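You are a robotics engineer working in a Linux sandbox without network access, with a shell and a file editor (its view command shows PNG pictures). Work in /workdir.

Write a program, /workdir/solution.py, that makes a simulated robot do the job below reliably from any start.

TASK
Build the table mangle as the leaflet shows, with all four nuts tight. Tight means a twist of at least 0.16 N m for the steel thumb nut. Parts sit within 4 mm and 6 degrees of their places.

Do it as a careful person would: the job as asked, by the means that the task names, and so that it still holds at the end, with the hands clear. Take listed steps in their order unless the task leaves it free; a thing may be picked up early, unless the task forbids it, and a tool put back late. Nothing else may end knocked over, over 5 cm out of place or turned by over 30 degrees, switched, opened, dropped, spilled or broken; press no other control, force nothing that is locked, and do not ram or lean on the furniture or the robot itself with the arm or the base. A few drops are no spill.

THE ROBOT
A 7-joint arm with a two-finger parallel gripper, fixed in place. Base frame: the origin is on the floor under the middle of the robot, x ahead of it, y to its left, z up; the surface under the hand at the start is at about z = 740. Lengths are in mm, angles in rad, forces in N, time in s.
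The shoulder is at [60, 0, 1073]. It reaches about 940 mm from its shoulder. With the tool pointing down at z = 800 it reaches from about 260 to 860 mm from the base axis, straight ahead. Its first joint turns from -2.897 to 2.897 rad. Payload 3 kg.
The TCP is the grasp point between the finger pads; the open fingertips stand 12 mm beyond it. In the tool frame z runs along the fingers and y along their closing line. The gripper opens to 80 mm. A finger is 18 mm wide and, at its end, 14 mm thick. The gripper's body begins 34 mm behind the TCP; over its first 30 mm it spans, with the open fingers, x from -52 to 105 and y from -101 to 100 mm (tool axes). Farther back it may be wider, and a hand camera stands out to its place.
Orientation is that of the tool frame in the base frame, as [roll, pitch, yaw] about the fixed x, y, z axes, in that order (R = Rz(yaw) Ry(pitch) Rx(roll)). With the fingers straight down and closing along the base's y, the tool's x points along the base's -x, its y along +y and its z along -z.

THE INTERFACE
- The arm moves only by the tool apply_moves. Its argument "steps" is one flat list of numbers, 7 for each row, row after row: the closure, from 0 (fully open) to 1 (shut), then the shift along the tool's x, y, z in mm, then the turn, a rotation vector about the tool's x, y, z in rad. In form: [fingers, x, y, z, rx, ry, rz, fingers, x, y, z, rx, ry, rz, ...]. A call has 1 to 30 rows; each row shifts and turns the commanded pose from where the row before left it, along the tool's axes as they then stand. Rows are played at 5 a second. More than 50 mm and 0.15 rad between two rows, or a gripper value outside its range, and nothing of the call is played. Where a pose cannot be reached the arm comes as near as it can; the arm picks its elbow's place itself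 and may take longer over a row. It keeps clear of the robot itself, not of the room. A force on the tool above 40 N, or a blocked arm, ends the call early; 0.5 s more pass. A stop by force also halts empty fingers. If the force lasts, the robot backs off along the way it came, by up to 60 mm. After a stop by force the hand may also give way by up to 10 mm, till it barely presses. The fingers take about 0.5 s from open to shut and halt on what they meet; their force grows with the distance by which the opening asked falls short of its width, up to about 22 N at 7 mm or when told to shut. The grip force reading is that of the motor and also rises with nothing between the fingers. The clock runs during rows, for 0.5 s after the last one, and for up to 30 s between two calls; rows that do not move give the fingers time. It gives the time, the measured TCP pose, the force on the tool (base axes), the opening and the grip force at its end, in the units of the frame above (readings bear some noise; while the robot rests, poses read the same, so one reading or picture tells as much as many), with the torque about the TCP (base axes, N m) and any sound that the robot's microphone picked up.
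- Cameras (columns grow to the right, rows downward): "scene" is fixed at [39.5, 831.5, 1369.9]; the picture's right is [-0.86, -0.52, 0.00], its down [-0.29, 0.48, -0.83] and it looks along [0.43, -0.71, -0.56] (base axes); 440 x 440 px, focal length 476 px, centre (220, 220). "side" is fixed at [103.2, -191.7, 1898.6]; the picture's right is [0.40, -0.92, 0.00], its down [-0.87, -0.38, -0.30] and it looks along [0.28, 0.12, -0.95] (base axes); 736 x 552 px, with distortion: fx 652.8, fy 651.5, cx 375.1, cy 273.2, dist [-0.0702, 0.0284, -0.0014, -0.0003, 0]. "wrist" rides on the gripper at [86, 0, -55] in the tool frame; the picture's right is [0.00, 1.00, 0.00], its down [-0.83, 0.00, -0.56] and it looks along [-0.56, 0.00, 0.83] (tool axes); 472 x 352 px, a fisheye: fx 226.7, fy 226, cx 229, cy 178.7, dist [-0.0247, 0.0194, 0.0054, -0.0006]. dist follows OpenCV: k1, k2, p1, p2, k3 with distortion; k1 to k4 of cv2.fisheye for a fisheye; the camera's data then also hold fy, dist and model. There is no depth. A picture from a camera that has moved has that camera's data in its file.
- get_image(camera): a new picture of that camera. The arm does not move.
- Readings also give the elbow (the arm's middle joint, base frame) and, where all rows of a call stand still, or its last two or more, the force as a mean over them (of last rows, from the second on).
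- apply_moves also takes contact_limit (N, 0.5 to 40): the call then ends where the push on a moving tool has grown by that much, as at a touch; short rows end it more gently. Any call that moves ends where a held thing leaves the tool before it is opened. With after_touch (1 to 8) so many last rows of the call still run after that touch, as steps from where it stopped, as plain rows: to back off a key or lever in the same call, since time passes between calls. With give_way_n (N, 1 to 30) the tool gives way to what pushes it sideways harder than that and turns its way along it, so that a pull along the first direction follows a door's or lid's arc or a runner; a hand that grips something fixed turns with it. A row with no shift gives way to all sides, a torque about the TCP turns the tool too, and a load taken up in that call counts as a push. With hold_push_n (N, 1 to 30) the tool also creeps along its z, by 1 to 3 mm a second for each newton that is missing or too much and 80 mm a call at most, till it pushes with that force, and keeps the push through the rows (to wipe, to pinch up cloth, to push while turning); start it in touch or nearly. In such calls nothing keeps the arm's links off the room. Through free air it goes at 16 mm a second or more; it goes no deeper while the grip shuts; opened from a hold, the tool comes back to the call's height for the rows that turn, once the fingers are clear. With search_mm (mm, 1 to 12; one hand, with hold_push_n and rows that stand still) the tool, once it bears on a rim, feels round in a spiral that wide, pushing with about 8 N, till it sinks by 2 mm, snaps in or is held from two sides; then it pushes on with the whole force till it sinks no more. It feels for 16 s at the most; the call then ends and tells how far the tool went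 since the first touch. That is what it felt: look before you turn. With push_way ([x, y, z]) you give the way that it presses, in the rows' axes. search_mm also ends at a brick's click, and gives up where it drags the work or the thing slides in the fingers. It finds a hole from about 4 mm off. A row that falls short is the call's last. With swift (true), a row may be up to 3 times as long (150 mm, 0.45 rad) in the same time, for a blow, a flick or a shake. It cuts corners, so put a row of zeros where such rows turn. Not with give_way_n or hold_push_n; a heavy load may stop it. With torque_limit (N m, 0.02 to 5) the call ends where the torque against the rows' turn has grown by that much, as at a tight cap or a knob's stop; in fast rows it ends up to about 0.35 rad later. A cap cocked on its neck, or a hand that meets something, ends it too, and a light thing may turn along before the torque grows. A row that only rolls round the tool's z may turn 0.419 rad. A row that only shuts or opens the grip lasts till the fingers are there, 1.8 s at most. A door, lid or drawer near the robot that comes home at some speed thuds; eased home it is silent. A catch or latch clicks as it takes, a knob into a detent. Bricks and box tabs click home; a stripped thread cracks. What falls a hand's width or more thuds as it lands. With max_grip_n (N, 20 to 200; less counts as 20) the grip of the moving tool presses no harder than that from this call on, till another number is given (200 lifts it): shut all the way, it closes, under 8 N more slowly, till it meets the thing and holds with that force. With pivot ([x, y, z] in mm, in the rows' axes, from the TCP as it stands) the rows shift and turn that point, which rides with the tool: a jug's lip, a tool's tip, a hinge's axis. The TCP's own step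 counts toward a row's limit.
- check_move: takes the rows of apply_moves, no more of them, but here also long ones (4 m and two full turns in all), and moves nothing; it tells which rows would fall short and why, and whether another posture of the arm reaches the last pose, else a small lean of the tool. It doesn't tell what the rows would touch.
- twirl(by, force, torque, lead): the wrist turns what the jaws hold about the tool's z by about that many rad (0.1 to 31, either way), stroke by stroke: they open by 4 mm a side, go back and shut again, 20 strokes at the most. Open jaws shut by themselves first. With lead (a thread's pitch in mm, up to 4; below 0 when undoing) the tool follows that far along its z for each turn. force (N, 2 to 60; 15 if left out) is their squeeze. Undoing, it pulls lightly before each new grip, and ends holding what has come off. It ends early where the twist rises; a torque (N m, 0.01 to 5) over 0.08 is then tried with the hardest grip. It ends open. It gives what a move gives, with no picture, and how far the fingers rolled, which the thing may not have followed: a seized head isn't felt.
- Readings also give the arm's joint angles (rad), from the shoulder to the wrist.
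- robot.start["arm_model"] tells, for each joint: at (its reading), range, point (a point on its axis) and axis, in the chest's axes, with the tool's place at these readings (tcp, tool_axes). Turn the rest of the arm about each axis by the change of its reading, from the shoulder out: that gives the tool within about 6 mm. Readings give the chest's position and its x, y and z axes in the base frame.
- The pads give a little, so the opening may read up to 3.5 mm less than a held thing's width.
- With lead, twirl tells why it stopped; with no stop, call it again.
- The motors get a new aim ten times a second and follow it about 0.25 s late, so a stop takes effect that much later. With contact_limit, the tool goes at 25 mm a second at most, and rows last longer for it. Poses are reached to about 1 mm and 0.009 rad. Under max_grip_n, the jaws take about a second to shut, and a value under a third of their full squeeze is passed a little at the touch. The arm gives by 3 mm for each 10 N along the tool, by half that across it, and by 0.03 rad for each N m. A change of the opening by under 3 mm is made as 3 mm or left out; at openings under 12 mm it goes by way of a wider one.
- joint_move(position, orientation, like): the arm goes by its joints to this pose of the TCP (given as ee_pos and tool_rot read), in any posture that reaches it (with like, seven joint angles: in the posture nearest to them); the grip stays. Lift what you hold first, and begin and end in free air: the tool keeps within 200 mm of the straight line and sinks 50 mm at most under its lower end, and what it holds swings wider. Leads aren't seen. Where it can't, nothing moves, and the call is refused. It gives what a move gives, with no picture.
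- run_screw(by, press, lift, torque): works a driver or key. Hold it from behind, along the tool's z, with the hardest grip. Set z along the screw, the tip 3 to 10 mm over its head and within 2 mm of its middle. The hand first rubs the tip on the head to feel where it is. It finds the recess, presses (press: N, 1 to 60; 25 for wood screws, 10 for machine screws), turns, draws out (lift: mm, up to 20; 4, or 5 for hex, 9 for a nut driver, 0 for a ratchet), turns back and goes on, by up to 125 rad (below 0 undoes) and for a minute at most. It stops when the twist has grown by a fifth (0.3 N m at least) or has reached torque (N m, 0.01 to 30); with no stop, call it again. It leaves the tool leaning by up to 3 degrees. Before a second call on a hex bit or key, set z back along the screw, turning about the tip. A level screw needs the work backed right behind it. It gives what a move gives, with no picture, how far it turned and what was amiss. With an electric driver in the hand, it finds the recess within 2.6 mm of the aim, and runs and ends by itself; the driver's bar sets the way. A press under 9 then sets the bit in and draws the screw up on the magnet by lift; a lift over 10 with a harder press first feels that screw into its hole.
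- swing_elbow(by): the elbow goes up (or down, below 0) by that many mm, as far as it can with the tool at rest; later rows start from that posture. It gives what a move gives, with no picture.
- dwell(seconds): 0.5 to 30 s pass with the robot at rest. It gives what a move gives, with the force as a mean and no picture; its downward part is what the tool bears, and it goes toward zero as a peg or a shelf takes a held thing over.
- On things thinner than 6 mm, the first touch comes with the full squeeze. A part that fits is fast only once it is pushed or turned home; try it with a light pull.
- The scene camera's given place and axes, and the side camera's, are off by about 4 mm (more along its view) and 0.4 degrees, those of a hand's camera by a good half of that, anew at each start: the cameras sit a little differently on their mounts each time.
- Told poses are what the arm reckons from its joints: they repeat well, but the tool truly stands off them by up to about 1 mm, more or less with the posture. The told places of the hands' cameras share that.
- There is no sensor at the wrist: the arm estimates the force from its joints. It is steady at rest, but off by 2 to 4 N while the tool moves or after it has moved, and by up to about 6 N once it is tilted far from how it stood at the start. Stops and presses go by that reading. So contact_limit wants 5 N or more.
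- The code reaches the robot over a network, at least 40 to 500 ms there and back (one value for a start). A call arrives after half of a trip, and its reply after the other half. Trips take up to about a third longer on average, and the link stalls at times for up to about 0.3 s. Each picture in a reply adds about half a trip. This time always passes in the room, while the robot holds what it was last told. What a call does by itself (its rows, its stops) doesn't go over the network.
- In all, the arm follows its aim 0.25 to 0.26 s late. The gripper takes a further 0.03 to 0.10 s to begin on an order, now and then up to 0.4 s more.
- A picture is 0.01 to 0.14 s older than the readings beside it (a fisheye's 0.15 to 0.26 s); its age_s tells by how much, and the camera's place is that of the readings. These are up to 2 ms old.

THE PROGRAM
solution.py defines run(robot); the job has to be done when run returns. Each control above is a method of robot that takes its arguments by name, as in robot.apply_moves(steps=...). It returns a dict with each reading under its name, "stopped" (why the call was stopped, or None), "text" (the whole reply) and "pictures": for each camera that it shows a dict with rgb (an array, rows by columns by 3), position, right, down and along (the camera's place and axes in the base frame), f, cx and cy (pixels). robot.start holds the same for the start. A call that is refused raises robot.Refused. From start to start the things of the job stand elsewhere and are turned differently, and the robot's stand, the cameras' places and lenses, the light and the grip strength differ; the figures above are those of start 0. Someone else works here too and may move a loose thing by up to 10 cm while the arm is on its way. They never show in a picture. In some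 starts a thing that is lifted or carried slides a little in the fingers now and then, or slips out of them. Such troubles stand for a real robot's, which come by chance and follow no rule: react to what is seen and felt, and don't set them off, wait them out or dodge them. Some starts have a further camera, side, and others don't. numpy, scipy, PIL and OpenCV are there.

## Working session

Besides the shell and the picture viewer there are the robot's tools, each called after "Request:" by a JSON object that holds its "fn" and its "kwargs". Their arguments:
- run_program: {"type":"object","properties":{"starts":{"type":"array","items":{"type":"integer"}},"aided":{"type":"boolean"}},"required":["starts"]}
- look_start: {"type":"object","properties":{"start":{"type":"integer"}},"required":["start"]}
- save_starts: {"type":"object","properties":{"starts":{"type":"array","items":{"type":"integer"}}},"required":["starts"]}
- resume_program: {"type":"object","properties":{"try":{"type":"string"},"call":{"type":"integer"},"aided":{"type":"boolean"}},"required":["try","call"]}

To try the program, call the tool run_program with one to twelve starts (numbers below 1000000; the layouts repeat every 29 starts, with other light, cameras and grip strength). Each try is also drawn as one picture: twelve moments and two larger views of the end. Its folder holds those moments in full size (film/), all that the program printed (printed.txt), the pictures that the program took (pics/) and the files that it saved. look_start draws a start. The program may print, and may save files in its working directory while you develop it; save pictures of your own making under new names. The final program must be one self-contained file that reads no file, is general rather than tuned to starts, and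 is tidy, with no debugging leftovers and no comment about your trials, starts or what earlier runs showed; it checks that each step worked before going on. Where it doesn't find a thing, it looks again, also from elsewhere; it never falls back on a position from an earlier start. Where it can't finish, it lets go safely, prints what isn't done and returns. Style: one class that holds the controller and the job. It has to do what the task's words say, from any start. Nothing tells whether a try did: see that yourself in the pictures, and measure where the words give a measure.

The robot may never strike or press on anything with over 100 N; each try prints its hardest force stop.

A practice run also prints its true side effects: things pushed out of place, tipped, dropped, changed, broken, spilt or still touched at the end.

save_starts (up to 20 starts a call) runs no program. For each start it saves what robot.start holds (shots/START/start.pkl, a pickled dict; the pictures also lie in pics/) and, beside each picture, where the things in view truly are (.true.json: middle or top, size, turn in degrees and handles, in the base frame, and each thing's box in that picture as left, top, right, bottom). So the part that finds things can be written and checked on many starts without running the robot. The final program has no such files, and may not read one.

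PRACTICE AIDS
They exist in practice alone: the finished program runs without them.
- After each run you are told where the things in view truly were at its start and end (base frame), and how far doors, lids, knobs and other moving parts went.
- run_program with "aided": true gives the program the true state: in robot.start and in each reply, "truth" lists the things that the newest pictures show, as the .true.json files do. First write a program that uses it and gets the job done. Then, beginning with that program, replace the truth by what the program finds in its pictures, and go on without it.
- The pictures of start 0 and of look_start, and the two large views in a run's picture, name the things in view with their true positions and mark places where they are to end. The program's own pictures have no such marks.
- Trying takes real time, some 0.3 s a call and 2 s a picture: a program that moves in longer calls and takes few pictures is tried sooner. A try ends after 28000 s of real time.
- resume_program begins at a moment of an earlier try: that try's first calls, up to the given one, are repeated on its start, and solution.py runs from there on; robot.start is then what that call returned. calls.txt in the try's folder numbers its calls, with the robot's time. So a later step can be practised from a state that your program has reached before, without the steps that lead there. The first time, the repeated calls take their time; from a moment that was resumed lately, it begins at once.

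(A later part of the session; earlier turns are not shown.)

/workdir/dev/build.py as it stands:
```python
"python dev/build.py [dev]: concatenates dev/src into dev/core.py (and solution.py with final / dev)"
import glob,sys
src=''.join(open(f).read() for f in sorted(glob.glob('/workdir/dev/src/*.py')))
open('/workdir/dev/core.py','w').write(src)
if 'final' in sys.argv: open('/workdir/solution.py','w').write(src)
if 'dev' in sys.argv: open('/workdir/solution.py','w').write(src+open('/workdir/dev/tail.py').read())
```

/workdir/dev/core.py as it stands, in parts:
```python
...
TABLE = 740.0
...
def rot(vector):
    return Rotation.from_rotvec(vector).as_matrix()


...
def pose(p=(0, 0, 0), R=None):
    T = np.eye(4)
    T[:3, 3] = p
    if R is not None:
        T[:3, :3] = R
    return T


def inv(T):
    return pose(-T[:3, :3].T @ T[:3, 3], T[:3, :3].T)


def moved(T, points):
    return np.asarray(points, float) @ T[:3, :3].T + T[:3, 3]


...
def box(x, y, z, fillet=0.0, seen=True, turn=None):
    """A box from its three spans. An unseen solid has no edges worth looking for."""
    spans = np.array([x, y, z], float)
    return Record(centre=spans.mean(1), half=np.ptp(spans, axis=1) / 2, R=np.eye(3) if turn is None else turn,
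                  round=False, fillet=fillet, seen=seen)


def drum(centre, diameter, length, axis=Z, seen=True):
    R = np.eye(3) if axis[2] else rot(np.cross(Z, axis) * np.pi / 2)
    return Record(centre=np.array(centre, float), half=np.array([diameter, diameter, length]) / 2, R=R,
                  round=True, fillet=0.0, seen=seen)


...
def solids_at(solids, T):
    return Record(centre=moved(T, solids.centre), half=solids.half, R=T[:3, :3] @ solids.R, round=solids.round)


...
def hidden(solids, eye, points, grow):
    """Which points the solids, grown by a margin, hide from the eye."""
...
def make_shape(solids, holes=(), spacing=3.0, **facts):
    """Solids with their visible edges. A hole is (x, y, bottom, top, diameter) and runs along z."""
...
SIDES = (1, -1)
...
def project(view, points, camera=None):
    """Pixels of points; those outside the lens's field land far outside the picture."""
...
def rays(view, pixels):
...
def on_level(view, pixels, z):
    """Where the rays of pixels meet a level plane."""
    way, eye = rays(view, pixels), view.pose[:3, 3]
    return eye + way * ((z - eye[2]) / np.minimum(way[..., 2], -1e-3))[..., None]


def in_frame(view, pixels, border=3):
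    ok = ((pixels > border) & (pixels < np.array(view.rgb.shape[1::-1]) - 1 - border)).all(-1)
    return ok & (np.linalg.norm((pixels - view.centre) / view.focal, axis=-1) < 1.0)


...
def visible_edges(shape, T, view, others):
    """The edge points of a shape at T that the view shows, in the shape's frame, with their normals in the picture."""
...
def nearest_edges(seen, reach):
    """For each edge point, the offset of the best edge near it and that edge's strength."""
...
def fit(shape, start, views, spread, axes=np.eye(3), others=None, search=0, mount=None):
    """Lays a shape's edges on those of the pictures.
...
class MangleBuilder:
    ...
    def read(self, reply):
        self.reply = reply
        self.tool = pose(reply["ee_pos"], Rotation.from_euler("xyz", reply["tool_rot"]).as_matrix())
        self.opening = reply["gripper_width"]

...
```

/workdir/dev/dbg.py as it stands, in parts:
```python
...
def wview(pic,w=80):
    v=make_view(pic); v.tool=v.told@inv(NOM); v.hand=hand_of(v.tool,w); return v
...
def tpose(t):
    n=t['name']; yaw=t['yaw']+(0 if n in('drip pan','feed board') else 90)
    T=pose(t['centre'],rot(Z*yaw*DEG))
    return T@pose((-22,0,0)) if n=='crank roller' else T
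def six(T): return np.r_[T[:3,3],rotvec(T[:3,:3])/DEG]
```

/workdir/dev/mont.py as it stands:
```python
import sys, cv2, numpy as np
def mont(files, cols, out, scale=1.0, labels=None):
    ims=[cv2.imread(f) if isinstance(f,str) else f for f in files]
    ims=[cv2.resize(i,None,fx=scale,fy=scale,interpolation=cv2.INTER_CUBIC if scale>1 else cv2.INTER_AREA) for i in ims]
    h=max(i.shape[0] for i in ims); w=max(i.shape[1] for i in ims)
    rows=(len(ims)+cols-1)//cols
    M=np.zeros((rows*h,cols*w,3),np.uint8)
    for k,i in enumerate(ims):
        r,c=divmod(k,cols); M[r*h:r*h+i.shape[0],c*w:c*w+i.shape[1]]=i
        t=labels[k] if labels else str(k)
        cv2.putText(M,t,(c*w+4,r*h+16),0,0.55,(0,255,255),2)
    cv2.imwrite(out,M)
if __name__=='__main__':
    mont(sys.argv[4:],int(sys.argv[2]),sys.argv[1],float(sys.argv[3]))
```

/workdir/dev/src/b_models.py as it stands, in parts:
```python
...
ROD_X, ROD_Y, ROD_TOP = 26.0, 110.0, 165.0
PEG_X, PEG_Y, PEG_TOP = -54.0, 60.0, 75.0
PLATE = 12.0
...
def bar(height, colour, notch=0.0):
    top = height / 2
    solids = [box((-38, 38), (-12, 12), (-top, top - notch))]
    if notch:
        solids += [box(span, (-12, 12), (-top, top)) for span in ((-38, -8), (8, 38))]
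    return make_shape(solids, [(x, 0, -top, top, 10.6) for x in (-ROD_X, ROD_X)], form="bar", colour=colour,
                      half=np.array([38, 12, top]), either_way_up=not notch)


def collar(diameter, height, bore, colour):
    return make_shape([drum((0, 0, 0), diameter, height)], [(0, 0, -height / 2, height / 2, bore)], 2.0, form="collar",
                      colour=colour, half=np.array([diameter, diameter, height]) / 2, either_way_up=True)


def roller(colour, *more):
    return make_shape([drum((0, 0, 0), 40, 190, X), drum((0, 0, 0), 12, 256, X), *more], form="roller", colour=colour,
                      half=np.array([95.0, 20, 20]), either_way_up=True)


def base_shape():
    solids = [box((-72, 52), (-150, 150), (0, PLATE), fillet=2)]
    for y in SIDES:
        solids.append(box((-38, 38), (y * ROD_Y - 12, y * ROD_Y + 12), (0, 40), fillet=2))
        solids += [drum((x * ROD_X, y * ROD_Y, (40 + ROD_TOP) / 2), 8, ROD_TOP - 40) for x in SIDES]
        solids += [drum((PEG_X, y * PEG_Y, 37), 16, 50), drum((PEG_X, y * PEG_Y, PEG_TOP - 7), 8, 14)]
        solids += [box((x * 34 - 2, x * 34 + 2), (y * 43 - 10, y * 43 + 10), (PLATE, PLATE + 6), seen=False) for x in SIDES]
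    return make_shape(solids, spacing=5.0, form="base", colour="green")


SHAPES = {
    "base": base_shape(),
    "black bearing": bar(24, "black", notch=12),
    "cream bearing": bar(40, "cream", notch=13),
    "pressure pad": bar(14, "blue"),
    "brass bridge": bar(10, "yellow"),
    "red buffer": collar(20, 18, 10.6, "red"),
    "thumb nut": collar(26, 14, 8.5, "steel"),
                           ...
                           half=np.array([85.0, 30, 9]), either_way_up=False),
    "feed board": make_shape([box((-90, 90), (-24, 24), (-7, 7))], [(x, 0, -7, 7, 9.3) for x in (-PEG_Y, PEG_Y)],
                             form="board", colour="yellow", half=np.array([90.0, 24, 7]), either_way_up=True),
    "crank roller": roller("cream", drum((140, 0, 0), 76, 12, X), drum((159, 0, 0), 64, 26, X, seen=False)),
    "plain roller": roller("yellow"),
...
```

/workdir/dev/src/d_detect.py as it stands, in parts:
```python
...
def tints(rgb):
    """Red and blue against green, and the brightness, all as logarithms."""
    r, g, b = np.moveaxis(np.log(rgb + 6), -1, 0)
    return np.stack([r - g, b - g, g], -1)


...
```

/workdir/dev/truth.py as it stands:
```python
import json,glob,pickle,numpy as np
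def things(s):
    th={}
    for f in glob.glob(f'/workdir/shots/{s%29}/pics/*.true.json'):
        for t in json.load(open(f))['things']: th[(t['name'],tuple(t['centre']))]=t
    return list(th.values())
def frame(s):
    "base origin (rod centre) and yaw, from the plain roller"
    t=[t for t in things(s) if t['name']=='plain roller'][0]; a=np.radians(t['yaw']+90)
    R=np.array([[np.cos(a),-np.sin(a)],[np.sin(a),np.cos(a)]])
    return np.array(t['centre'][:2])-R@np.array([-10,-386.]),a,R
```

Request:
{"fn": "run_program", "kwargs": {"starts": [200,213,216,225,223,214,209], "aided": true}}

```text
start 200: the program ran to its end; ended at 88 s after 63 calls; force stops 0; side effects: none; picture: runs/016_start200/film.png
truly, at the start (base frame, mm): black bearing middle [632.0, 273.0, 752.0], turned -179.0 degrees; black bearing middle [602.0, 413.0, 752.0], turned -150.0 degrees; cream bearing middle [380.0, 523.0, 760.0], turned -84.0 degrees; cream bearing middle [251.0, 470.0, 760.0], turned 45.0 degrees; pressure pad middle [128.0, 583.0, 747.0], turned 128.0 degrees; pressure pad middle [371.0, 648.0, 747.0], turned 123.0 degrees; brass bridge middle [453.0, 419.0, 745.0], turned -117.0 degrees; brass bridge middle [371.0, 372.0, 745.0], turned -126.0 degrees; red buffer middle [169.0, 366.0, 749.0], turned 89.0 degrees; red buffer middle [97.0, 400.0, 749.0], turned -154.0 degrees; red buffer middle [230.0, 319.0, 749.0], turned -104.0 degrees; red buffer middle [139.0, 426.0, 749.0], turned -127.0 degrees; crank roller middle [730.0, 56.0, 784.0], turned -45.0 degrees; plain roller middle [792.0, -37.0, 784.0], turned -45.0 degrees; drip pan middle [301.0, 214.0, 749.0], turned -67.0 degrees; feed board middle [493.0, 61.0, 747.0], turned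 -40.0 degrees
truly, at the end (base frame, mm): black bearing middle [632.0, 273.0, 752.0], turned -179.0 degrees; black bearing middle [602.0, 413.0, 752.0], turned -150.0 degrees; cream bearing middle [380.0, 523.0, 760.0], turned -84.0 degrees; cream bearing middle [251.0, 470.0, 760.0], turned 45.0 degrees; pressure pad middle [128.0, 583.0, 747.0], turned 128.0 degrees; pressure pad middle [371.0, 648.0, 747.0], turned 123.0 degrees; brass bridge middle [453.0, 419.0, 745.0], turned -117.0 degrees; brass bridge middle [371.0, 372.0, 745.0], turned -126.0 degrees; red buffer middle [169.0, 366.0, 749.0], turned 89.0 degrees; red buffer middle [97.0, 400.0, 749.0], turned -154.0 degrees; red buffer middle [230.0, 319.0, 749.0], turned -104.0 degrees; red buffer middle [139.0, 426.0, 749.0], turned -127.0 degrees; crank roller middle [730.0, 56.0, 784.0], turned -45.0 degrees; plain roller middle [792.0, -37.0, 784.0], turned -45.0 degrees; drip pan middle [301.0, 214.0, 749.0], turned -67.0 degrees; feed board middle [493.0, 61.0, 747.0], turned -40.0 degrees

start 213: the program ran to its end; ended at 90 s after 57 calls; force stops 0; side effects: none; picture: runs/016_start213/film.png
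truly, at the start (base frame, mm): black bearing middle [119.0, 514.0, 752.0], turned 152.0 degrees; black bearing middle [-151.0, 594.0, 752.0], turned 126.0 degrees; cream bearing middle [146.0, 326.0, 760.0], turned -18.0 degrees; cream bearing middle [-11.0, 483.0, 760.0], turned 47.0 degrees; pressure pad middle [223.0, 610.0, 747.0], turned -4.0 degrees; pressure pad middle [14.0, 672.0, 747.0], turned -97.0 degrees; brass bridge middle [8.0, 392.0, 745.0], turned 88.0 degrees; brass bridge middle [-141.0, 464.0, 745.0], turned 24.0 degrees; red buffer middle [181.0, 523.0, 749.0], turned -93.0 degrees; red buffer middle [-125.0, 274.0, 749.0], turned -173.0 degrees; red buffer middle [159.0, 250.0, 749.0], turned -103.0 degrees; red buffer middle [62.0, 283.0, 749.0], turned -163.0 degrees; crank roller middle [626.0, 506.0, 784.0], turned 0.0 degrees; plain roller middle [736.0, 484.0, 784.0], turned 0.0 degrees; drip pan middle [262.0, 324.0, 749.0], turned 101.0 degrees; feed board middle [440.0, 338.0, 747.0], turned -175.0 degrees
truly, at the end (base frame, mm): black bearing middle [119.0, 514.0, 752.0], turned 152.0 degrees; black bearing middle [-151.0, 594.0, 752.0], turned 126.0 degrees; cream bearing middle [146.0, 326.0, 760.0], turned -18.0 degrees; cream bearing middle [-11.0, 483.0, 760.0], turned 47.0 degrees; pressure pad middle [223.0, 610.0, 747.0], turned -4.0 degrees; pressure pad middle [14.0, 672.0, 747.0], turned -97.0 degrees; brass bridge middle [8.0, 392.0, 745.0], turned 88.0 degrees; brass bridge middle [-141.0, 464.0, 745.0], turned 24.0 degrees; red buffer middle [181.0, 523.0, 749.0], turned -93.0 degrees; red buffer middle [-125.0, 274.0, 749.0], turned -173.0 degrees; red buffer middle [159.0, 250.0, 749.0], turned -103.0 degrees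; red buffer middle [62.0, 283.0, 749.0], turned -163.0 degrees; crank roller middle [626.0, 506.0, 784.0], turned 0.0 degrees; plain roller middle [736.0, 484.0, 784.0], turned 0.0 degrees; drip pan middle [262.0, 324.0, 749.0], turned 101.0 degrees; feed board middle [440.0, 338.0, 747.0], turned -175.0 degrees

start 216: the program ran to its end; ended at 92 s after 63 calls; force stops 0; side effects: none; picture: runs/016_start216/film.png
truly, at the start (base frame, mm): black bearing middle [685.0, 187.0, 752.0], turned -92.0 degrees; black bearing middle [426.0, 546.0, 752.0], turned 75.0 degrees; cream bearing middle [389.0, 442.0, 760.0], turned 74.0 degrees; cream bearing middle [490.0, 461.0, 760.0], turned 30.0 degrees; pressure pad middle [343.0, 626.0, 747.0], turned -110.0 degrees; pressure pad middle [629.0, 503.0, 747.0], turned 158.0 degrees; brass bridge middle [668.0, 382.0, 745.0], turned 52.0 degrees; brass bridge middle [712.0, 574.0, 745.0], turned -165.0 degrees; red buffer middle [321.0, 527.0, 749.0], turned -92.0 degrees; red buffer middle [578.0, 330.0, 749.0], turned 57.0 degrees; red buffer middle [502.0, 386.0, 749.0], turned 57.0 degrees; red buffer middle [445.0, 370.0, 749.0], turned 86.0 degrees; crank roller middle [556.0, -126.0, 784.0], turned -90.0 degrees; plain roller middle [534.0, -236.0, 784.0], turned -90.0 degrees; drip pan middle [337.0, 263.0, 749.0], turned -87.0 degrees; feed board middle [364.0, 47.0, 747.0], turned 77.0 degrees
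truly, at the end (base frame, mm): black bearing middle [685.0, 187.0, 752.0], turned -92.0 degrees; black bearing middle [426.0, 546.0, 752.0], turned 75.0 degrees; cream bearing middle [389.0, 442.0, 760.0], turned 74.0 degrees; cream bearing middle [490.0, 461.0, 760.0], turned 30.0 degrees; pressure pad middle [343.0, 626.0, 747.0], turned -110.0 degrees; pressure pad middle [629.0, 503.0, 747.0], turned 158.0 degrees; brass bridge middle [668.0, 382.0, 745.0], turned 52.0 degrees; brass bridge middle [712.0, 574.0, 745.0], turned -165.0 degrees; red buffer middle [321.0, 527.0, 749.0], turned -92.0 degrees; red buffer middle [578.0, 330.0, 749.0], turned 57.0 degrees; red buffer middle [502.0, 386.0, 749.0], turned 57.0 degrees; red buffer middle [445.0, 370.0, 749.0], turned 86.0 degrees; crank roller middle [556.0, -126.0, 784.0], turned -90.0 degrees; plain roller middle [534.0, -236.0, 784.0], turned -90.0 degrees; drip pan middle [337.0, 263.0, 749.0], turned -87.0 degrees; feed board middle [364.0, 47.0, 747.0], turned 77.0 degrees

start 225: the program ran to its end; ended at 113 s after 63 calls; force stops 0; side effects: none; picture: runs/016_start225/film.png
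truly, at the start (base frame, mm): black bearing middle [355.0, 608.0, 752.0], turned -131.0 degrees; black bearing middle [501.0, 410.0, 752.0], turned -45.0 degrees; cream bearing middle [116.0, 711.0, 760.0], turned -36.0 degrees; cream bearing middle [-65.0, 723.0, 760.0], turned 19.0 degrees; pressure pad middle [156.0, 507.0, 747.0], turned -163.0 degrees; pressure pad middle [302.0, 724.0, 747.0], turned 121.0 degrees; brass bridge middle [177.0, 569.0, 745.0], turned 41.0 degrees; brass bridge middle [182.0, 843.0, 745.0], turned 75.0 degrees; red buffer middle [-9.0, 460.0, 749.0], turned -12.0 degrees; red buffer middle [241.0, 686.0, 749.0], turned -10.0 degrees; red buffer middle [-38.0, 508.0, 749.0], turned -38.0 degrees; red buffer middle [165.0, 762.0, 749.0], turned 38.0 degrees; crank roller middle [553.0, 233.0, 784.0], turned -45.0 degrees; plain roller middle [615.0, 140.0, 784.0], turned -45.0 degrees; drip pan middle [126.0, 390.0, 749.0], turned -34.0 degrees; feed board middle [278.0, 239.0, 747.0], turned -45.0 degrees
truly, at the end (base frame, mm): black bearing middle [355.0, 608.0, 752.0], turned -131.0 degrees; black bearing middle [501.0, 410.0, 752.0], turned -45.0 degrees; cream bearing middle [116.0, 711.0, 760.0], turned -36.0 degrees; cream bearing middle [-65.0, 723.0, 760.0], turned 19.0 degrees; pressure pad middle [156.0, 507.0, 747.0], turned -163.0 degrees; pressure pad middle [302.0, 724.0, 747.0], turned 121.0 degrees; brass bridge middle [177.0, 569.0, 745.0], turned 41.0 degrees; brass bridge middle [182.0, 843.0, 745.0], turned 75.0 degrees; red buffer middle [-9.0, 460.0, 749.0], turned -12.0 degrees; red buffer middle [241.0, 686.0, 749.0], turned -10.0 degrees; red buffer middle [-38.0, 508.0, 749.0], turned -38.0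 degrees; red buffer middle [165.0, 762.0, 749.0], turned 38.0 degrees; crank roller middle [553.0, 233.0, 784.0], turned -45.0 degrees; plain roller middle [615.0, 140.0, 784.0], turned -45.0 degrees; drip pan middle [126.0, 390.0, 749.0], turned -34.0 degrees; feed board middle [278.0, 239.0, 747.0], turned -45.0 degrees

start 223: the program ran to its end; ended at 110 s after 61 calls; force stops 0; side effects: none; picture: runs/016_start223/film.png
truly, at the start (base frame, mm): black bearing middle [318.0, 571.0, 752.0], turned -18.0 degrees; black bearing middle [118.0, 599.0, 752.0], turned 86.0 degrees; cream bearing middle [356.0, 758.0, 760.0], turned 12.0 degrees; cream bearing middle [114.0, 776.0, 760.0], turned 92.0 degrees; pressure pad middle [28.0, 689.0, 747.0], turned 122.0 degrees; pressure pad middle [272.0, 789.0, 747.0], turned -52.0 degrees; brass bridge middle [185.0, 653.0, 745.0], turned 23.0 degrees; brass bridge middle [193.0, 527.0, 745.0], turned 54.0 degrees; red buffer middle [319.0, 428.0, 749.0], turned -36.0 degrees; red buffer middle [481.0, 337.0, 749.0], turned 174.0 degrees; red buffer middle [416.0, 694.0, 749.0], turned 76.0 degrees; red buffer middle [293.0, 467.0, 749.0], turned -78.0 degrees; crank roller middle [730.0, 269.0, 784.0], turned -45.0 degrees; plain roller middle [792.0, 175.0, 784.0], turned -45.0 degrees; drip pan middle [385.0, 309.0, 749.0], turned -42.0 degrees; feed board middle [587.0, 258.0, 747.0], turned 48.0 degrees
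truly, at the end (base frame, mm): black bearing middle [318.0, 571.0, 752.0], turned -18.0 degrees; black bearing middle [118.0, 599.0, 752.0], turned 86.0 degrees; cream bearing middle [356.0, 758.0, 760.0], turned 12.0 degrees; cream bearing middle [114.0, 776.0, 760.0], turned 92.0 degrees; pressure pad middle [28.0, 689.0, 747.0], turned 122.0 degrees; pressure pad middle [272.0, 789.0, 747.0], turned -52.0 degrees; brass bridge middle [185.0, 653.0, 745.0], turned 23.0 degrees; brass bridge middle [193.0, 527.0, 745.0], turned 54.0 degrees; red buffer middle [319.0, 428.0, 749.0], turned -36.0 degrees; red buffer middle [481.0, 337.0, 749.0], turned 174.0 degrees; red buffer middle [416.0, 694.0, 749.0], turned 76.0 degrees; red buffer middle [293.0, 467.0, 749.0], turned -78.0 degrees; crank roller middle [730.0, 269.0, 784.0], turned -45.0 degrees; plain roller middle [792.0, 175.0, 784.0], turned -45.0 degrees; drip pan middle [385.0, 309.0, 749.0], turned -42.0 degrees; feed board middle [587.0, 258.0, 747.0], turned 48.0 degrees

start 214: the program ran to its end; ended at 99 s after 63 calls; force stops 0; side effects: none; picture: runs/016_start214/film.png
truly, at the start (base frame, mm): black bearing middle [602.0, 179.0, 752.0], turned 29.0 degrees; black bearing middle [651.0, 81.0, 752.0], turned 165.0 degrees; cream bearing middle [375.0, 348.0, 760.0], turned -1.0 degrees; cream bearing middle [651.0, 365.0, 760.0], turned -61.0 degrees; pressure pad middle [460.0, 389.0, 747.0], turned -131.0 degrees; pressure pad middle [600.0, 466.0, 747.0], turned -85.0 degrees; brass bridge middle [455.0, 259.0, 745.0], turned -112.0 degrees; brass bridge middle [444.0, 467.0, 745.0], turned 102.0 degrees; red buffer middle [534.0, 223.0, 749.0], turned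 -57.0 degrees; red buffer middle [518.0, 315.0, 749.0], turned 68.0 degrees; red buffer middle [297.0, 342.0, 749.0], turned 143.0 degrees; red buffer middle [310.0, 276.0, 749.0], turned -30.0 degrees; crank roller middle [506.0, -326.0, 784.0], turned -90.0 degrees; plain roller middle [484.0, -436.0, 784.0], turned -90.0 degrees; drip pan middle [304.0, 50.0, 749.0], turned -86.0 degrees; feed board middle [299.0, -192.0, 747.0], turned -94.0 degrees
truly, at the end (base frame, mm): black bearing middle [602.0, 179.0, 752.0], turned 29.0 degrees; black bearing middle [651.0, 81.0, 752.0], turned 165.0 degrees; cream bearing middle [375.0, 348.0, 760.0], turned -1.0 degrees; cream bearing middle [651.0, 365.0, 760.0], turned -61.0 degrees; pressure pad middle [460.0, 389.0, 747.0], turned -131.0 degrees; pressure pad middle [600.0, 466.0, 747.0], turned -85.0 degrees; brass bridge middle [455.0, 259.0, 745.0], turned -112.0 degrees; brass bridge middle [444.0, 467.0, 745.0], turned 102.0 degrees; red buffer middle [534.0, 223.0, 749.0], turned -57.0 degrees; red buffer middle [518.0, 315.0, 749.0], turned 68.0 degrees; red buffer middle [297.0, 342.0, 749.0], turned 143.0 degrees; red buffer middle [310.0, 276.0, 749.0], turned -30.0 degrees; crank roller middle [506.0, -326.0, 784.0], turned -90.0 degrees; plain roller middle [484.0, -436.0, 784.0], turned -90.0 degrees; drip pan middle [304.0, 50.0, 749.0], turned -86.0 degrees; feed board middle [299.0, -192.0, 747.0], turned -94.0 degrees

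start 209: the program ran to its end; ended at 89 s after 65 calls; force stops 0; side effects: none; picture: runs/016_start209/film.png
truly, at the start (base frame, mm): black bearing middle [32.0, 745.0, 752.0], turned 40.0 degrees; black bearing middle [242.0, 490.0, 752.0], turned -26.0 degrees; cream bearing middle [363.0, 528.0, 760.0], turned 82.0 degrees; cream bearing middle [81.0, 462.0, 760.0], turned 51.0 degrees; pressure pad middle [89.0, 612.0, 747.0], turned -107.0 degrees; pressure pad middle [-57.0, 711.0, 747.0], turned -73.0 degrees; brass bridge middle [288.0, 624.0, 745.0], turned 25.0 degrees; brass bridge middle [166.0, 807.0, 745.0], turned 65.0 degrees; red buffer middle [235.0, 572.0, 749.0], turned -57.0 degrees; red buffer middle [-36.0, 560.0, 749.0], turned 59.0 degrees; red buffer middle [148.0, 639.0, 749.0], turned 97.0 degrees; red buffer middle [60.0, 397.0, 749.0], turned -93.0 degrees; crank roller middle [588.0, 198.0, 784.0], turned -45.0 degrees; plain roller middle [651.0, 105.0, 784.0], turned -45.0 degrees; drip pan middle [205.0, 345.0, 749.0], turned -48.0 degrees; feed board middle [322.0, 178.0, 747.0], turned -36.0 degrees
truly, at the end (base frame, mm): black bearing middle [32.0, 745.0, 752.0], turned 40.0 degrees; black bearing middle [242.0, 490.0, 752.0], turned -26.0 degrees; cream bearing middle [363.0, 528.0, 760.0], turned 82.0 degrees; cream bearing middle [81.0, 462.0, 760.0], turned 51.0 degrees; pressure pad middle [89.0, 612.0, 747.0], turned -107.0 degrees; pressure pad middle [-57.0, 711.0, 747.0], turned -73.0 degrees; brass bridge middle [288.0, 624.0, 745.0], turned 25.0 degrees; brass bridge middle [166.0, 807.0, 745.0], turned 65.0 degrees; red buffer middle [235.0, 572.0, 749.0], turned -57.0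 degrees; red buffer middle [-36.0, 560.0, 749.0], turned 59.0 degrees; red buffer middle [148.0, 639.0, 749.0], turned 97.0 degrees; red buffer middle [60.0, 397.0, 749.0], turned -93.0 degrees; crank roller middle [588.0, 198.0, 784.0], turned -45.0 degrees; plain roller middle [651.0, 105.0, 784.0], turned -45.0 degrees; drip pan middle [205.0, 345.0, 749.0], turned -48.0 degrees; feed board middle [322.0, 178.0, 747.0], turned -36.0 degrees
```

```bash
cd /workdir; cat runs/016*/log.txt | grep -v roll | sort | uniq -c | sort -rn | head; cat >> dev/dbg.py <<'EOF'
import truth as TR
def load(run):
    "views (with truth) of a recorded run"
    log=pickle.load(open(run+'/rec.pkl','rb')); V=[]; w=80
    for name,kw,r in log:
        w=r.get('gripper_width',w)
        if name=='get_image' and kw['camera']=='wrist':
            v=wview(r['pictures']['wrist'],w); v.truth=r.get('truth'); V.append(v)
    return log,V
def true_base(s):
    o,a,R=TR.frame(s); return pose((*o,740),rot(Z*a))
def dims(make,p0,items,iters=3,prior=1.0):
    "items: list of (views, T, spread, others); joint linear solve for dims with per-item pose free"
    p=np.array(p0,float)
    for it in range(iters):
        sh=make(p); alts=[make(p+0.02*e) for e in np.eye(len(p))]; H=np.eye(len(p))/prior**2; g=(p0-p)/prior**2; sc=[]
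        for item in items:
            views,T,spread,others=item
            r=fit(sh,T,views,spread,others=others); T=item[1]=r.pose; sc.append(r.score); Js=[];Ks=[];os_=[];ws=[]
            for v in views:
                s=visible_edges(sh,T,v,others)
                if len(s.points)<5: continue
                off,st=nearest_edges(s,2.0); J=[]
                for a in alts:
                    q=visible_edges(a,T,v,others)
                    i=np.linalg.norm(s.points[:,None]-q.points,axis=2).argmin(1); d=((q.pixels[i]-s.pixels)*s.normal).sum(1)/0.02
                    J.append(np.where(np.abs(d)<8,d,0))
                K=[((project(v,moved(pose(T[:3,3]+e[:3],rot(e[3:])@T[:3,:3]),s.points))-s.pixels)*s.normal).sum(1)/0.01 for e in np.diag(spread)*0.01]
                Js.append(np.array(J).T); Ks.append(np.array(K).T); os_.append(off); ws.append(s.weight*st/(1+(off/1.0)**2)**2)
            if not Js: continue
            J,K,o,w=map(np.concatenate,(Js,Ks,os_,ws)); A=np.linalg.inv(K.T*w@K+np.eye(6)); B=J.T*w@K
            H+=J.T*w@J-B@A@B.T; g+=J.T@(w*o)-B@A@(K.T@(w*o))
        p=p+np.linalg.solve(H,g); print(p,'score %.3f'%np.mean(sc))
    return p
EOF
cat > dev/t3.py <<'EOF'
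from dbg import *
def make(p):
    x0,x1,hy,top,fil,px,py,pf,rx,ry,rd,rt,gx,gy,gd,gt,nd,nt=p
    solids = [box((x0,x1), (-hy, hy), (0, top), fillet=fil)]
    for y in SIDES:
        solids.append(box((-px, px), (y * ry - py, y * ry + py), (0, 40), fillet=pf))
        solids += [drum((x * rx, y * ry, (40 + rt) / 2), rd, rt - 40) for x in SIDES]
        solids += [drum((gx, y * gy, (gt+12)/2), gd, gt-12), drum((gx, y * gy, (nt+gt)/2), nd, nt-gt)]
    return make_shape(solids, spacing=5.03)
p=np.array([-72,52,150,12,2,38,12,2,26,110,8,165,-54,60,16,62,8,75.])
runs=sorted(glob.glob('runs/016*'))+['runs/015_start201']; D=[]
for r in runs:
    s=int(r.split('start')[1]); V=load(r)[1]; B=true_base(s); D.append((s,[v for v in V[:16] if np.linalg.norm(v.tool[:2,3]-B[:2,3])<140],B))
for rep in range(3):
    items=[]
    for s,V,B in D:
        for v in V: v.pose=v.told
        r=fit(make(p),B,V,(3,3,1,0.002,0.002,.01),search=6,mount=np.eye(4))
        if rep!=1: print(s,len(V),six(inv(B)@r.pose),'%.2f'%r.score,six(r.mount))
        items.append([V[::2],r.pose,np.array((.3,.3,.02,0.001,0.001,.002)),None])
    p=dims(make,p,items,2)
EOF
python dev/t3.py
```

```text
      3 skip 90 450 270 180
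      3 skip 90 -450 270 180
      1 skip -140 100 120 180
      1 skip -130 -450 120 180
      1 skip -110 -450 270 180
      1 skip -10 -386 120 180
200 16 [-2.68 -0.54 -1.64 -0.01  0.7  -0.08] 0.63 [ 0.22  0.39  2.39 -0.07  0.04 -0.17]
209 16 [-2.18  0.63 -1.06  0.07  0.69  0.04] 0.62 [ 0.59 -2.7   4.5  -0.05  0.29 -0.07]
213 16 [-1.16 -0.63 -1.21 -0.04  0.75 -0.06] 0.64 [-0.08 -0.67 -2.28  0.09 -0.21  0.01]
214 16 [-0.98  0.15 -0.8   0.06  0.64 -0.02] 0.63 [ 0.52  0.88 -1.92 -0.04  0.15 -0.13]
216 16 [-2.77 -0.09 -1.54 -0.03  0.65 -0.08] 0.60 [-0.05 -0.32  2.44 -0.04  0.27  0.02]
223 16 [-2.46  2.36 -0.89  0.07  0.68  0.03] 0.62 [ 0.09  0.44 -1.18 -0.33  0.13 -0.1 ]
225 16 [-0.61 -0.64 -0.69 -0.04  0.73  0.  ] 0.69 [-1.23 -2.35  4.01  0.04  0.17 -0.1 ]
201 16 [-1.04  1.3  -1.4   0.01  0.56 -0.02] 0.62 [-1.19  1.16 -1.6  -0.04  0.21 -0.16]
[-72.65  51.85 149.75  12.65   2.96  37.97  12.08   1.62  25.98 110.04   7.77 165.03 -54.14  60.22  15.75  62.13   8.24  74.71] score 0.637
[-72.98  51.63 149.54  12.78   2.94  38.04  12.12   1.42  25.98 110.07   7.62 165.07 -54.23  60.33  15.6   62.26   8.36  74.57] score 0.623
[-73.27  51.25 149.37  12.99   2.96  38.12  12.04   1.11  25.98 110.09   7.51 165.11 -54.33  60.38  15.51  62.39   8.41  74.53] score 0.638
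[-73.44  51.03 149.29  13.11   2.99  38.24  11.95   0.82  25.98 110.1    7.44 165.16 -54.43  60.4   15.45  62.48   8.43  74.53] score 0.644
200 16 [-1.85 -0.55 -1.38 -0.    0.41 -0.06] 0.65 [ 0.34  0.16  2.47 -0.15  0.02 -0.16]
209 16 [-1.28  0.65 -1.03  0.02  0.34  0.11] 0.63 [ 0.56 -2.95  4.75 -0.11  0.32 -0.11]
213 16 [-0.12 -0.63 -1.12 -0.03  0.42  0.06] 0.66 [-0.28 -0.81 -2.18  0.01 -0.17 -0.03]
214 16 [-0.05  0.08 -0.52  0.03  0.35 -0.05] 0.64 [ 0.77  0.92 -2.03 -0.08  0.09 -0.13]
216 16 [-1.79 -0.1  -1.69 -0.03  0.37  0.02] 0.61 [-0.31 -0.62  2.87 -0.1   0.35 -0.03]
223 16 [-1.57  2.4  -0.77  0.07  0.37  0.02] 0.64 [ 0.04  0.75 -1.35 -0.3   0.14 -0.11]
225 16 [ 0.29 -0.65 -0.6  -0.08  0.4   0.02] 0.70 [-1.21 -2.59  4.15 -0.04  0.18 -0.14]
201 16 [-0.37  1.31 -0.74 -0.    0.35  0.02] 0.64 [-1.19  1.1  -1.74 -0.12  0.21 -0.17]
[-73.65  50.7  149.24  13.22   3.01  38.42  11.81   0.44  25.98 110.11   7.4  165.19 -54.52  60.41  15.41  62.57   8.44  74.59] score 0.647
[-73.79  50.53 149.21  13.34   3.11  38.63  11.68   0.13  25.98 110.12   7.37 165.24 -54.6   60.41  15.39  62.63   8.44  74.62] score 0.649
```

```bash
cd /workdir; cat > dev/t3.py <<'EOF'
from dbg import *
def make(p):
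    x0,x1,hy,top,fil,px,py,rx,ry,rd,rt,gx,gy,gd,gt,nd,nt=p
    solids = [box((x0,x1), (-hy, hy), (0, top), fillet=fil)]
    for y in SIDES:
        solids.append(box((-px, px), (y * ry - py, y * ry + py), (0, 40), fillet=2))
        solids += [drum((x * rx, y * ry, (40 + rt) / 2), rd, rt - 40) for x in SIDES]
        solids += [drum((gx, y * gy, (gt+12)/2), gd, gt-12), drum((gx, y * gy, (nt+gt)/2), nd, nt-gt)]
    return make_shape(solids, spacing=5.03)
runs=sorted(glob.glob('runs/016*'))+['runs/015_start201']
for gamma in (1,2.2):
  p=np.array([-74,50,150,12,3,38,12,26,110,8,165,-55,60,16,62,8,75.]); D=[]
  for r in runs:
    s=int(r.split('start')[1]); log,V=load(r); B=true_base(s)
    raw=[x[2]['pictures']['wrist']['rgb'] for x in log if x[0]=='get_image' and x[1]['camera']=='wrist']
    for v,im in zip(V,raw): v.rgb=cv2.GaussianBlur(((im/255.)**gamma*255).astype(np.float32),(0,0),0.6)
    D.append((s,[v for v in V[:16] if np.linalg.norm(v.tool[:2,3]-B[:2,3])<140],B))
  for rep in range(2):
    items=[]
    for s,V,B in D:
        for v in V: v.pose=v.told
        r=fit(make(p),B,V,(3,3,1,0,0,.01),search=6,mount=np.eye(4))
        if rep==1: print(s,len(V),six(inv(B)@r.pose),'%.2f'%r.score,six(r.mount))
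        items.append([V[::2],r.pose,np.array((.3,.3,.02,0,0,.002)),None])
    p=dims(make,p,items,2)
EOF
python dev/t3.py
```

```text
[-74.33  49.85 149.55  12.37   3.04  38.42  12.05  26.   110.02   7.76 164.99 -54.99  60.19  15.75  62.08   8.23  74.69] score 0.619
[-74.49  49.76 149.41  12.5    3.07  38.8   12.06  26.   110.05   7.61 164.98 -54.98  60.3   15.59  62.17   8.34  74.52] score 0.642
200 16 [-0.82 -0.56 -0.72  0.    0.   -0.11] 0.66 [ 0.21  0.27  2.55 -0.14  0.04 -0.13]
209 16 [-0.41  0.66 -0.52  0.    0.    0.07] 0.64 [ 0.55 -2.91  5.01 -0.07  0.34 -0.11]
213 16 [ 0.92 -0.63 -0.58  0.    0.    0.03] 0.66 [-0.31 -0.71 -2.1   0.05 -0.16 -0.02]
214 16 [ 0.83  0.04  0.01  0.    0.   -0.1 ] 0.65 [ 0.79  1.02 -1.9  -0.03  0.08 -0.12]
216 16 [-0.9  -0.09 -1.01  0.    0.    0.04] 0.61 [-0.55 -0.62  2.96 -0.09  0.41 -0.02]
223 16 [-0.66  2.26 -0.2   0.    0.   -0.03] 0.64 [ 0.05  0.82 -1.2  -0.25  0.12 -0.09]
225 16 [ 1.22 -0.59  0.08  0.    0.    0.05] 0.71 [-1.4  -2.57  4.18 -0.03  0.24 -0.13]
201 16 [ 0.5   1.28 -0.14  0.    0.   -0.02] 0.65 [-1.31  1.23 -1.68 -0.08  0.23 -0.16]
[-74.58  49.67 149.31  12.65   3.19  39.09  12.03  26.   110.06   7.5  164.97 -54.98  60.35  15.48  62.25   8.4   74.41] score 0.653
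[-74.62  49.62 149.28  12.71   3.21  39.27  12.01  26.   110.07   7.43 164.97 -54.97  60.38  15.41  62.3    8.43  74.35] score 0.653
[-74.42  49.96 149.68  12.29   3.01  38.5   12.03  25.99 110.01   7.75 164.97 -54.99  60.2   15.82  62.03   8.05  74.58] score 0.620
[-74.61  49.91 149.59  12.39   3.05  38.98  12.03  25.99 110.03   7.59 164.95 -54.99  60.32  15.69  62.08   8.07  74.37] score 0.649
200 16 [-0.78 -0.52 -0.89  0.    0.   -0.12] 0.69 [ 0.29  0.22  2.7  -0.12  0.01 -0.12]
209 16 [-0.4   0.65 -0.77  0.    0.    0.09] 0.65 [ 0.44 -3.02  5.18 -0.05  0.36 -0.11]
213 16 [ 0.96 -0.59 -0.56  0.    0.    0.02] 0.69 [-0.28 -0.66 -2.13  0.07 -0.17 -0.01]
214 16 [ 0.88  0.12  0.02  0.    0.   -0.06] 0.66 [ 0.76  1.11 -1.79  0.01  0.09 -0.11]
216 16 [-0.79 -0.01 -0.69  0.    0.    0.03] 0.61 [-0.49 -0.59  3.03 -0.08  0.39  0.01]
223 16 [-0.64  2.32 -0.37  0.    0.   -0.03] 0.65 [ 0.26  0.86 -1.06 -0.21  0.06 -0.1 ]
225 16 [ 1.26 -0.57  0.07  0.    0.    0.04] 0.72 [-1.39 -2.54  4.26 -0.01  0.23 -0.12]
201 16 [ 0.55  1.37 -0.1   0.    0.    0.01] 0.62 [-1.23  1.37 -1.57 -0.02  0.22 -0.16]
[-74.71  49.85 149.52  12.5    3.12  39.32  12.    25.99 110.03   7.49 164.93 -54.99  60.37  15.6   62.16   8.1   74.26] score 0.660
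[-74.75  49.81 149.49  12.54   3.13  39.51  11.97  25.98 110.03   7.42 164.93 -54.99  60.39  15.55  62.22   8.1   74.21] score 0.661
```

```bash
cd /workdir; python - <<'EOF'
p='dev/src/b_models.py'; s=open(p).read()
s=s.replace("PEG_X, PEG_Y, PEG_TOP = -54.0","PEG_X, PEG_Y, PEG_TOP = -55.0")
s=s.replace("box((-72, 52), (-150, 150), (0, PLATE), fillet=2)","box((-74.6, 49.6), (-149.3, 149.3), (0, PLATE + 0.5), fillet=3)")
s=s.replace("box((-38, 38), (y * ROD_Y - 12","box((-40, 40), (y * ROD_Y - 12")
s=s.replace("/ 2), 8, ROD_TOP - 40)","/ 2), 7.4, ROD_TOP - 40)")
open(p,'w').write(s)
EOF
cat >> dev/dbg.py <<'EOF'
def calibrated():
    "all survey runs, calibrated: list of (start, views, base pose, log)"
    out=[]
    for r in sorted(glob.glob('/workdir/runs/016*'))+['/workdir/runs/015_start201']:
        s=int(r.split('start')[1]); log,V=load(r); B=true_base(s)
        f=fit(SHAPES['base'],B,[v for v in V[:16] if np.linalg.norm(v.tool[:2,3]-B[:2,3])<140],(3,3,.5,0,0,.01),search=6,mount=np.eye(4))
        for v in V: v.pose=v.told@f.mount
        out.append((s,V,f.pose,log))
    return out
EOF
cat > dev/t4.py <<'EOF'
from dbg import *
D=calibrated()
for s,V,B,log in D[:3]:
    print(s)
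    print(np.array([six(inv(B)@fit(SHAPES['base'],B,[v],(2,2,0,0,0,.01)).pose)[[0,1,5]] for v in V[:16]]).T)
def bar2(p):
    l,w,h,n,nw,hx,hd=p; top=h/2
    solids = [box((-l,l), (-w,w), (-top, top - n))]
    if n>1: solids += [box(span, (-w,w), (-top, top)) for span in ((-l, -nw), (nw, l))]
    return make_shape(solids, [(x, 0, -top, top, hd) for x in (-hx,hx)],spacing=3.03)
def col(p): return make_shape([drum((0, 0, 0), p[0],p[1])], [(0, 0, -p[1] / 2, p[1] / 2, p[2])], 2.03)
def rol(p): return make_shape([drum((0, 0, 0), p[0],p[1], X), drum((0, 0, 0), p[2],p[3], X)],spacing=3.03)
def crk(p): return make_shape([drum((0, 0, 0), p[0],p[1], X), drum(((p[4]-p[3])/2, 0, 0), p[2],p[3]+p[4], X),drum((p[4]+p[5]/2,0,0),p[6],p[5],X)],spacing=3.03)
def pan(p): return make_shape([box((-p[0],p[0]),(-p[1],p[1]),(-9,p[2]),fillet=p[3])],spacing=3.03)
for kind,make,p in [('black bearing',bar2,(38,12,24,12,8,26,10.6)),('cream bearing',bar2,(38,12,40,13,8,26,10.6)),('pressure pad',bar2,(38,12,14,0,8,26,10.6)),('brass bridge',bar2,(38,12,10,0,8,26,10.6)),
  ('feed board',bar2,(90,24,14,0,8,60,9.3)),('red buffer',col,(20,18,10.6)),('plain roller',rol,(40,190,12,256)),('crank roller',crk,(40,190,12,128,134,12,76)),('drip pan',pan,(85,30,9,0.5))]:
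    items=[]; errs=[]
    for s,V,B,log in D:
        for t in TR.things(s):
            if t['name']!=kind: continue
            T=tpose(t); vs=[v for v in V if np.linalg.norm(v.pose[:3,3]-T[:3,3])<260 and len(visible_edges(SHAPES[kind],T,v,None).points)>25]
            if not vs: continue
            oth=solids_at(SHAPES['base'].solids,B)
            r=fit(SHAPES[kind],T,vs,(2,2,.5,0,0,.02),search=5,others=oth); errs.append(np.r_[six(inv(T)@r.pose)[[0,1,2,5]],r.score])
            for v in vs[:3]: items.append([[v],r.pose,np.array((.5,.5,.2,0,0,.005)),oth])
    print(kind,len(items),'mean',np.mean(errs,0),'sd',np.std(errs,0))
    dims(make,np.array(p,float),items,3)
EOF
python dev/t4.py
```

```text
200
[[-0.07  0.13 -0.2  -0.12  0.03 -0.04  0.19 -0.05 -0.09  0.02 -0.    0.08 -0.1   0.02  0.13 -0.17]
 [-0.12 -0.09 -0.07  0.04  0.1   0.37  0.07 -0.16  0.24  0.19 -0.25 -0.03 -0.64  0.1  -0.33  0.31]
 [-0.04  0.1  -0.08 -0.11 -0.08 -0.03 -0.05  0.04  0.02 -0.    0.08 -0.11  0.19  0.02  0.08 -0.07]]
209
[[-0.24 -0.15  0.08  0.36 -0.04 -0.05 -0.33  0.37  0.59  0.22  0.06 -0.41 -0.11  0.16 -0.01 -0.17]
 [ 0.07  0.49 -0.31 -1.02  0.07 -0.11 -0.03 -0.24  0.38 -0.23 -0.14  0.15 -0.63 -0.08 -0.12  0.45]
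 [-0.12 -0.03 -0.22  0.48  0.02 -0.06  0.16  0.01  0.19  0.19  0.09 -0.14 -0.11  0.15 -0.01 -0.07]]
213
[[-0.43 -0.01 -0.41 -0.12  0.18 -0.1   0.14  0.    0.01  0.44 -0.09  0.48 -0.48 -0.29 -0.01 -0.23]
 [-0.22 -0.39 -0.03  0.19 -0.1   0.08  0.05  0.16  0.42 -0.35 -0.07 -0.26 -0.17  0.15 -0.04 -0.04]
 [-0.06 -0.04 -0.23 -0.04  0.03  0.05 -0.05  0.05  0.    0.05  0.08  0.23 -0.12 -0.05  0.08 -0.16]]
black bearing 22 mean [ 0.24 -0.3  -0.03  0.09  0.69] sd [1.49 1.54 0.17 0.26 0.07]
[37.87 11.77 23.82 12.09  7.92 26.16  9.04] score 0.690
[37.85 11.7  23.75 12.11  7.89 26.21  8.48] score 0.824
[37.84 11.68 23.73 12.15  7.85 26.21  8.32] score 0.854
cream bearing 27 mean [ 0.99 -0.26  0.44  0.28  0.68] sd [1.19 0.66 0.45 0.26 0.07]
[38.03 12.07 40.06 12.85  8.12 25.97  8.62] score 0.684
[38.05 12.09 40.   12.75  8.22 26.02  8.31] score 0.812
[38.06 12.1  39.98 12.69  8.32 26.04  8.23] score 0.824
pressure pad 10 mean [-0.43  0.84  0.07  0.09  0.71] sd [1.17 1.59 0.14 0.25 0.04]
[38.08 12.03 13.21  0.17  8.   26.15  8.56] score 0.712
[38.14 12.07 13.16  0.33  8.   26.16  8.23] score 0.917
[38.15 12.08 13.15  0.38  8.   26.17  8.16] score 0.930
brass bridge 19 mean [ 0.61 -0.39  0.04  0.11  0.68] sd [0.69 1.13 0.22 0.29 0.05]
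[37.99 12.06  9.43  0.22  8.   26.    9.06] score 0.665
[38.02 12.1   9.2   0.3   8.   26.11  8.35] score 0.854
[38.04 12.13  9.08  0.33  8.   26.14  8.19] score 0.912
feed board 18 mean [0.26 0.77 0.01 0.1  0.81] sd [0.54 1.18 0.35 0.21 0.08]
[90.17 24.04 13.32 -0.12  8.   60.49  8.59] score 0.800
[90.25 24.05 13.19 -0.04  8.   60.62  8.46] score 0.840
[90.31 24.07 13.13  0.03  8.   60.67  8.42] score 0.844
red buffer 41 mean [ 0.05 -0.05 -0.14  0.    0.57] sd [1.1  0.98 0.21 0.01 0.04]
[19.59 17.69  9.07] score 0.575
[19.47 17.24  8.28] score 0.723
[19.45 16.45  8.02] score 0.809
plain roller 23 mean [-0.33  0.27  0.46  0.07  0.64] sd [0.78 0.99 0.22 0.04 0.04]
[ 40.15 189.36  11.74 255.72] score 0.714
[ 40.22 189.11  11.64 255.54] score 0.737
[ 40.25 189.01  11.58 255.45] score 0.742
crank roller 24 mean [0.37 0.14 0.61 0.05 0.69] sd [1.02 0.75 0.26 0.1  0.03]
[ 40.2  189.64  11.71 127.41 134.99  11.85  75.12] score 0.702
[ 40.23 189.52  11.64 127.1  135.48  11.65  74.78] score 0.778
[ 40.24 189.54  11.64 126.91 135.7   11.27  74.71] score 0.795
drip pan 15 mean [-1.21  0.52 -0.15 -0.05  0.6 ] sd [1.7  1.59 0.36 0.16 0.1 ]
[84.98 29.88  8.85  0.44] score 0.700
[84.98 29.84  8.75  0.51] score 0.730
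[84.98 29.85  8.68  0.62] score 0.747
```

```bash
cd /workdir; python - <<'EOF'
p='dev/src/b_models.py'; s=open(p).read()
s=s.replace("top, 10.6) for","top, 8.2) for").replace('collar(20, 18, 10.6, "red")','collar(19.6, 17.6, 8.2, "red")').replace("7, 9.3) for","7, 8.4) for")
s=s.replace("drum((140, 0, 0), 76, 12, X), drum((159, 0, 0), 64, 26, X, seen=False)","drum((141, 0, 0), 75, 12, X), drum((159, 0, 0), 64, 26, X, seen=False)")
s=s.replace("drum((0, 0, 0), 12, 256, X)","drum((0, 0, 0), 11.8, 255, X)")
open(p,'w').write(s)
p='dev/src/d_detect.py'; s=open(p).read()
s+='''

def silhouette(view, outlines, T, grow=0):
    """The pixels that convex outlines at T cover."""
    mask = np.zeros(view.rgb.shape[:2], np.uint8)
    for points in outlines:
        pixels = np.clip(project(view, moved(T, points)), -2000, 2000)
        cv2.fillConvexPoly(mask, cv2.convexHull(np.rint(pixels * 8).astype(np.int32)), 1, shift=3)
    return (cv2.dilate(mask, np.ones((2 * grow + 1,) * 2, np.uint8)) if grow else mask) > 0


def covered(view, solids, grow):
    """The pixels whose rays meet any of the solids."""
    height, width = view.rgb.shape[:2]
    grid = np.stack(np.meshgrid(np.arange(1, width, 3), np.arange(1, height, 3)), -1)
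    eye = view.pose[:3, 3]
    mask = hidden(solids, eye, eye + 2000 * rays(view, grid).reshape(-1, 3), grow).reshape(grid.shape[:2])
    return cv2.resize(mask.astype(np.uint8), (width, height), interpolation=cv2.INTER_NEAREST) > 0


def sort_colours(view, base):
    """Adds to the view a mask for each colour, judged against the table top round each pixel."""
    height, width = view.rgb.shape[:2]
    grid = np.stack(np.meshgrid(np.arange(width), np.arange(height)), -1)
    view.open = in_frame(view, grid, 1) & (view.hand is None or ~covered(view, view.hand, 1.5))
    ground = moved(inv(base), on_level(view, grid, TABLE))
    tint = tints(view.rgb)
    greyish = view.open & (np.abs(tint[..., :2] - (-0.1, 0.02)) < (0.16, 0.17)).all(2) & (tint[..., 2] > 4)
    near = greyish & (np.abs(ground[..., :2]) < (230, 600)).all(2)
    usual = np.median(tint[near if near.sum() > 500 else view.open], 0)
    table = usual
    for size in (20, 8):
        like = (view.open & (np.abs(tint - table) < (0.06, 0.08, 0.45)).all(2)).astype(np.float32)[..., None]
        sums = cv2.GaussianBlur(np.concatenate([tint * like, like], 2)[::4, ::4], (0, 0), size / 2)
        sums = cv2.resize(sums, (width, height))
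        table = (sums[..., :3] + 0.02 * table) / (sums[..., 3:] + 0.02)
    red, blue, light = np.moveaxis(tint - table, -1, 0)
    warm = red - blue
    view.colours = {name: mask & view.open for name, mask in {
        "table": (np.abs(red) < 0.07) & (np.abs(blue) < 0.1) & (light > -0.6) & (light < 0.2),
        "red": (red > 0.45) & (blue > -0.45),
        "blue": (blue - red > 0.4) & (blue > 0.15),
        "green": (red + blue < -0.35) & (red < -0.17) & (blue < -0.08),
        "yellow": (blue < -0.34) & (red > 0.08) & (red < 0.62),
        "black": (light < -0.72) & (red > -0.13) & (red < 0.3) & (np.abs(blue) < 0.25),
        "cream": (warm > 0.15) & (blue > -0.45) & (red > 0.02) & (red < 0.3) & (light > -0.55),
        "paper": (red > 0.02) & (red < 0.3) & (blue > -0.3) & (light > 0.1),
    }.items()}
    return view
'''
open(p,'w').write(s)
EOF
cat >> dev/dbg.py <<'EOF'
def paint(v):
    im=np.zeros(v.rgb.shape,np.uint8); im[v.open]=(255,0,255)
    for n,c in [('table',(140,120,100)),('paper',(255,255,255)),('cream',(150,220,240)),('black',(50,50,50)),('yellow',(0,160,255)),('green',(0,130,0)),('blue',(255,60,0)),('red',(0,0,255))]: im[v.colours[n]]=c
    return im
def bgr(v): return np.clip(v.rgb,0,255).astype(np.uint8)[...,::-1].copy()
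EOF
cat > dev/t5.py <<'EOF'
from dbg import *
D=calibrated(); ims=[]
for k,(s,V,B,log) in enumerate(D):
    v=V[[21,19,16,22,20,-2,-5,0][k]]; t=time.time(); sort_colours(v,B); print(time.time()-t); ims+=[bgr(v),paint(v)]
mont(ims,4,'view/a.png')
EOF
python dev/t5.py
```

```text
0.11954188346862793
0.10237979888916016
0.10475516319274902
0.10303592681884766
0.10434508323669434
0.1042788028717041
0.10704398155212402
0.10449004173278809
```

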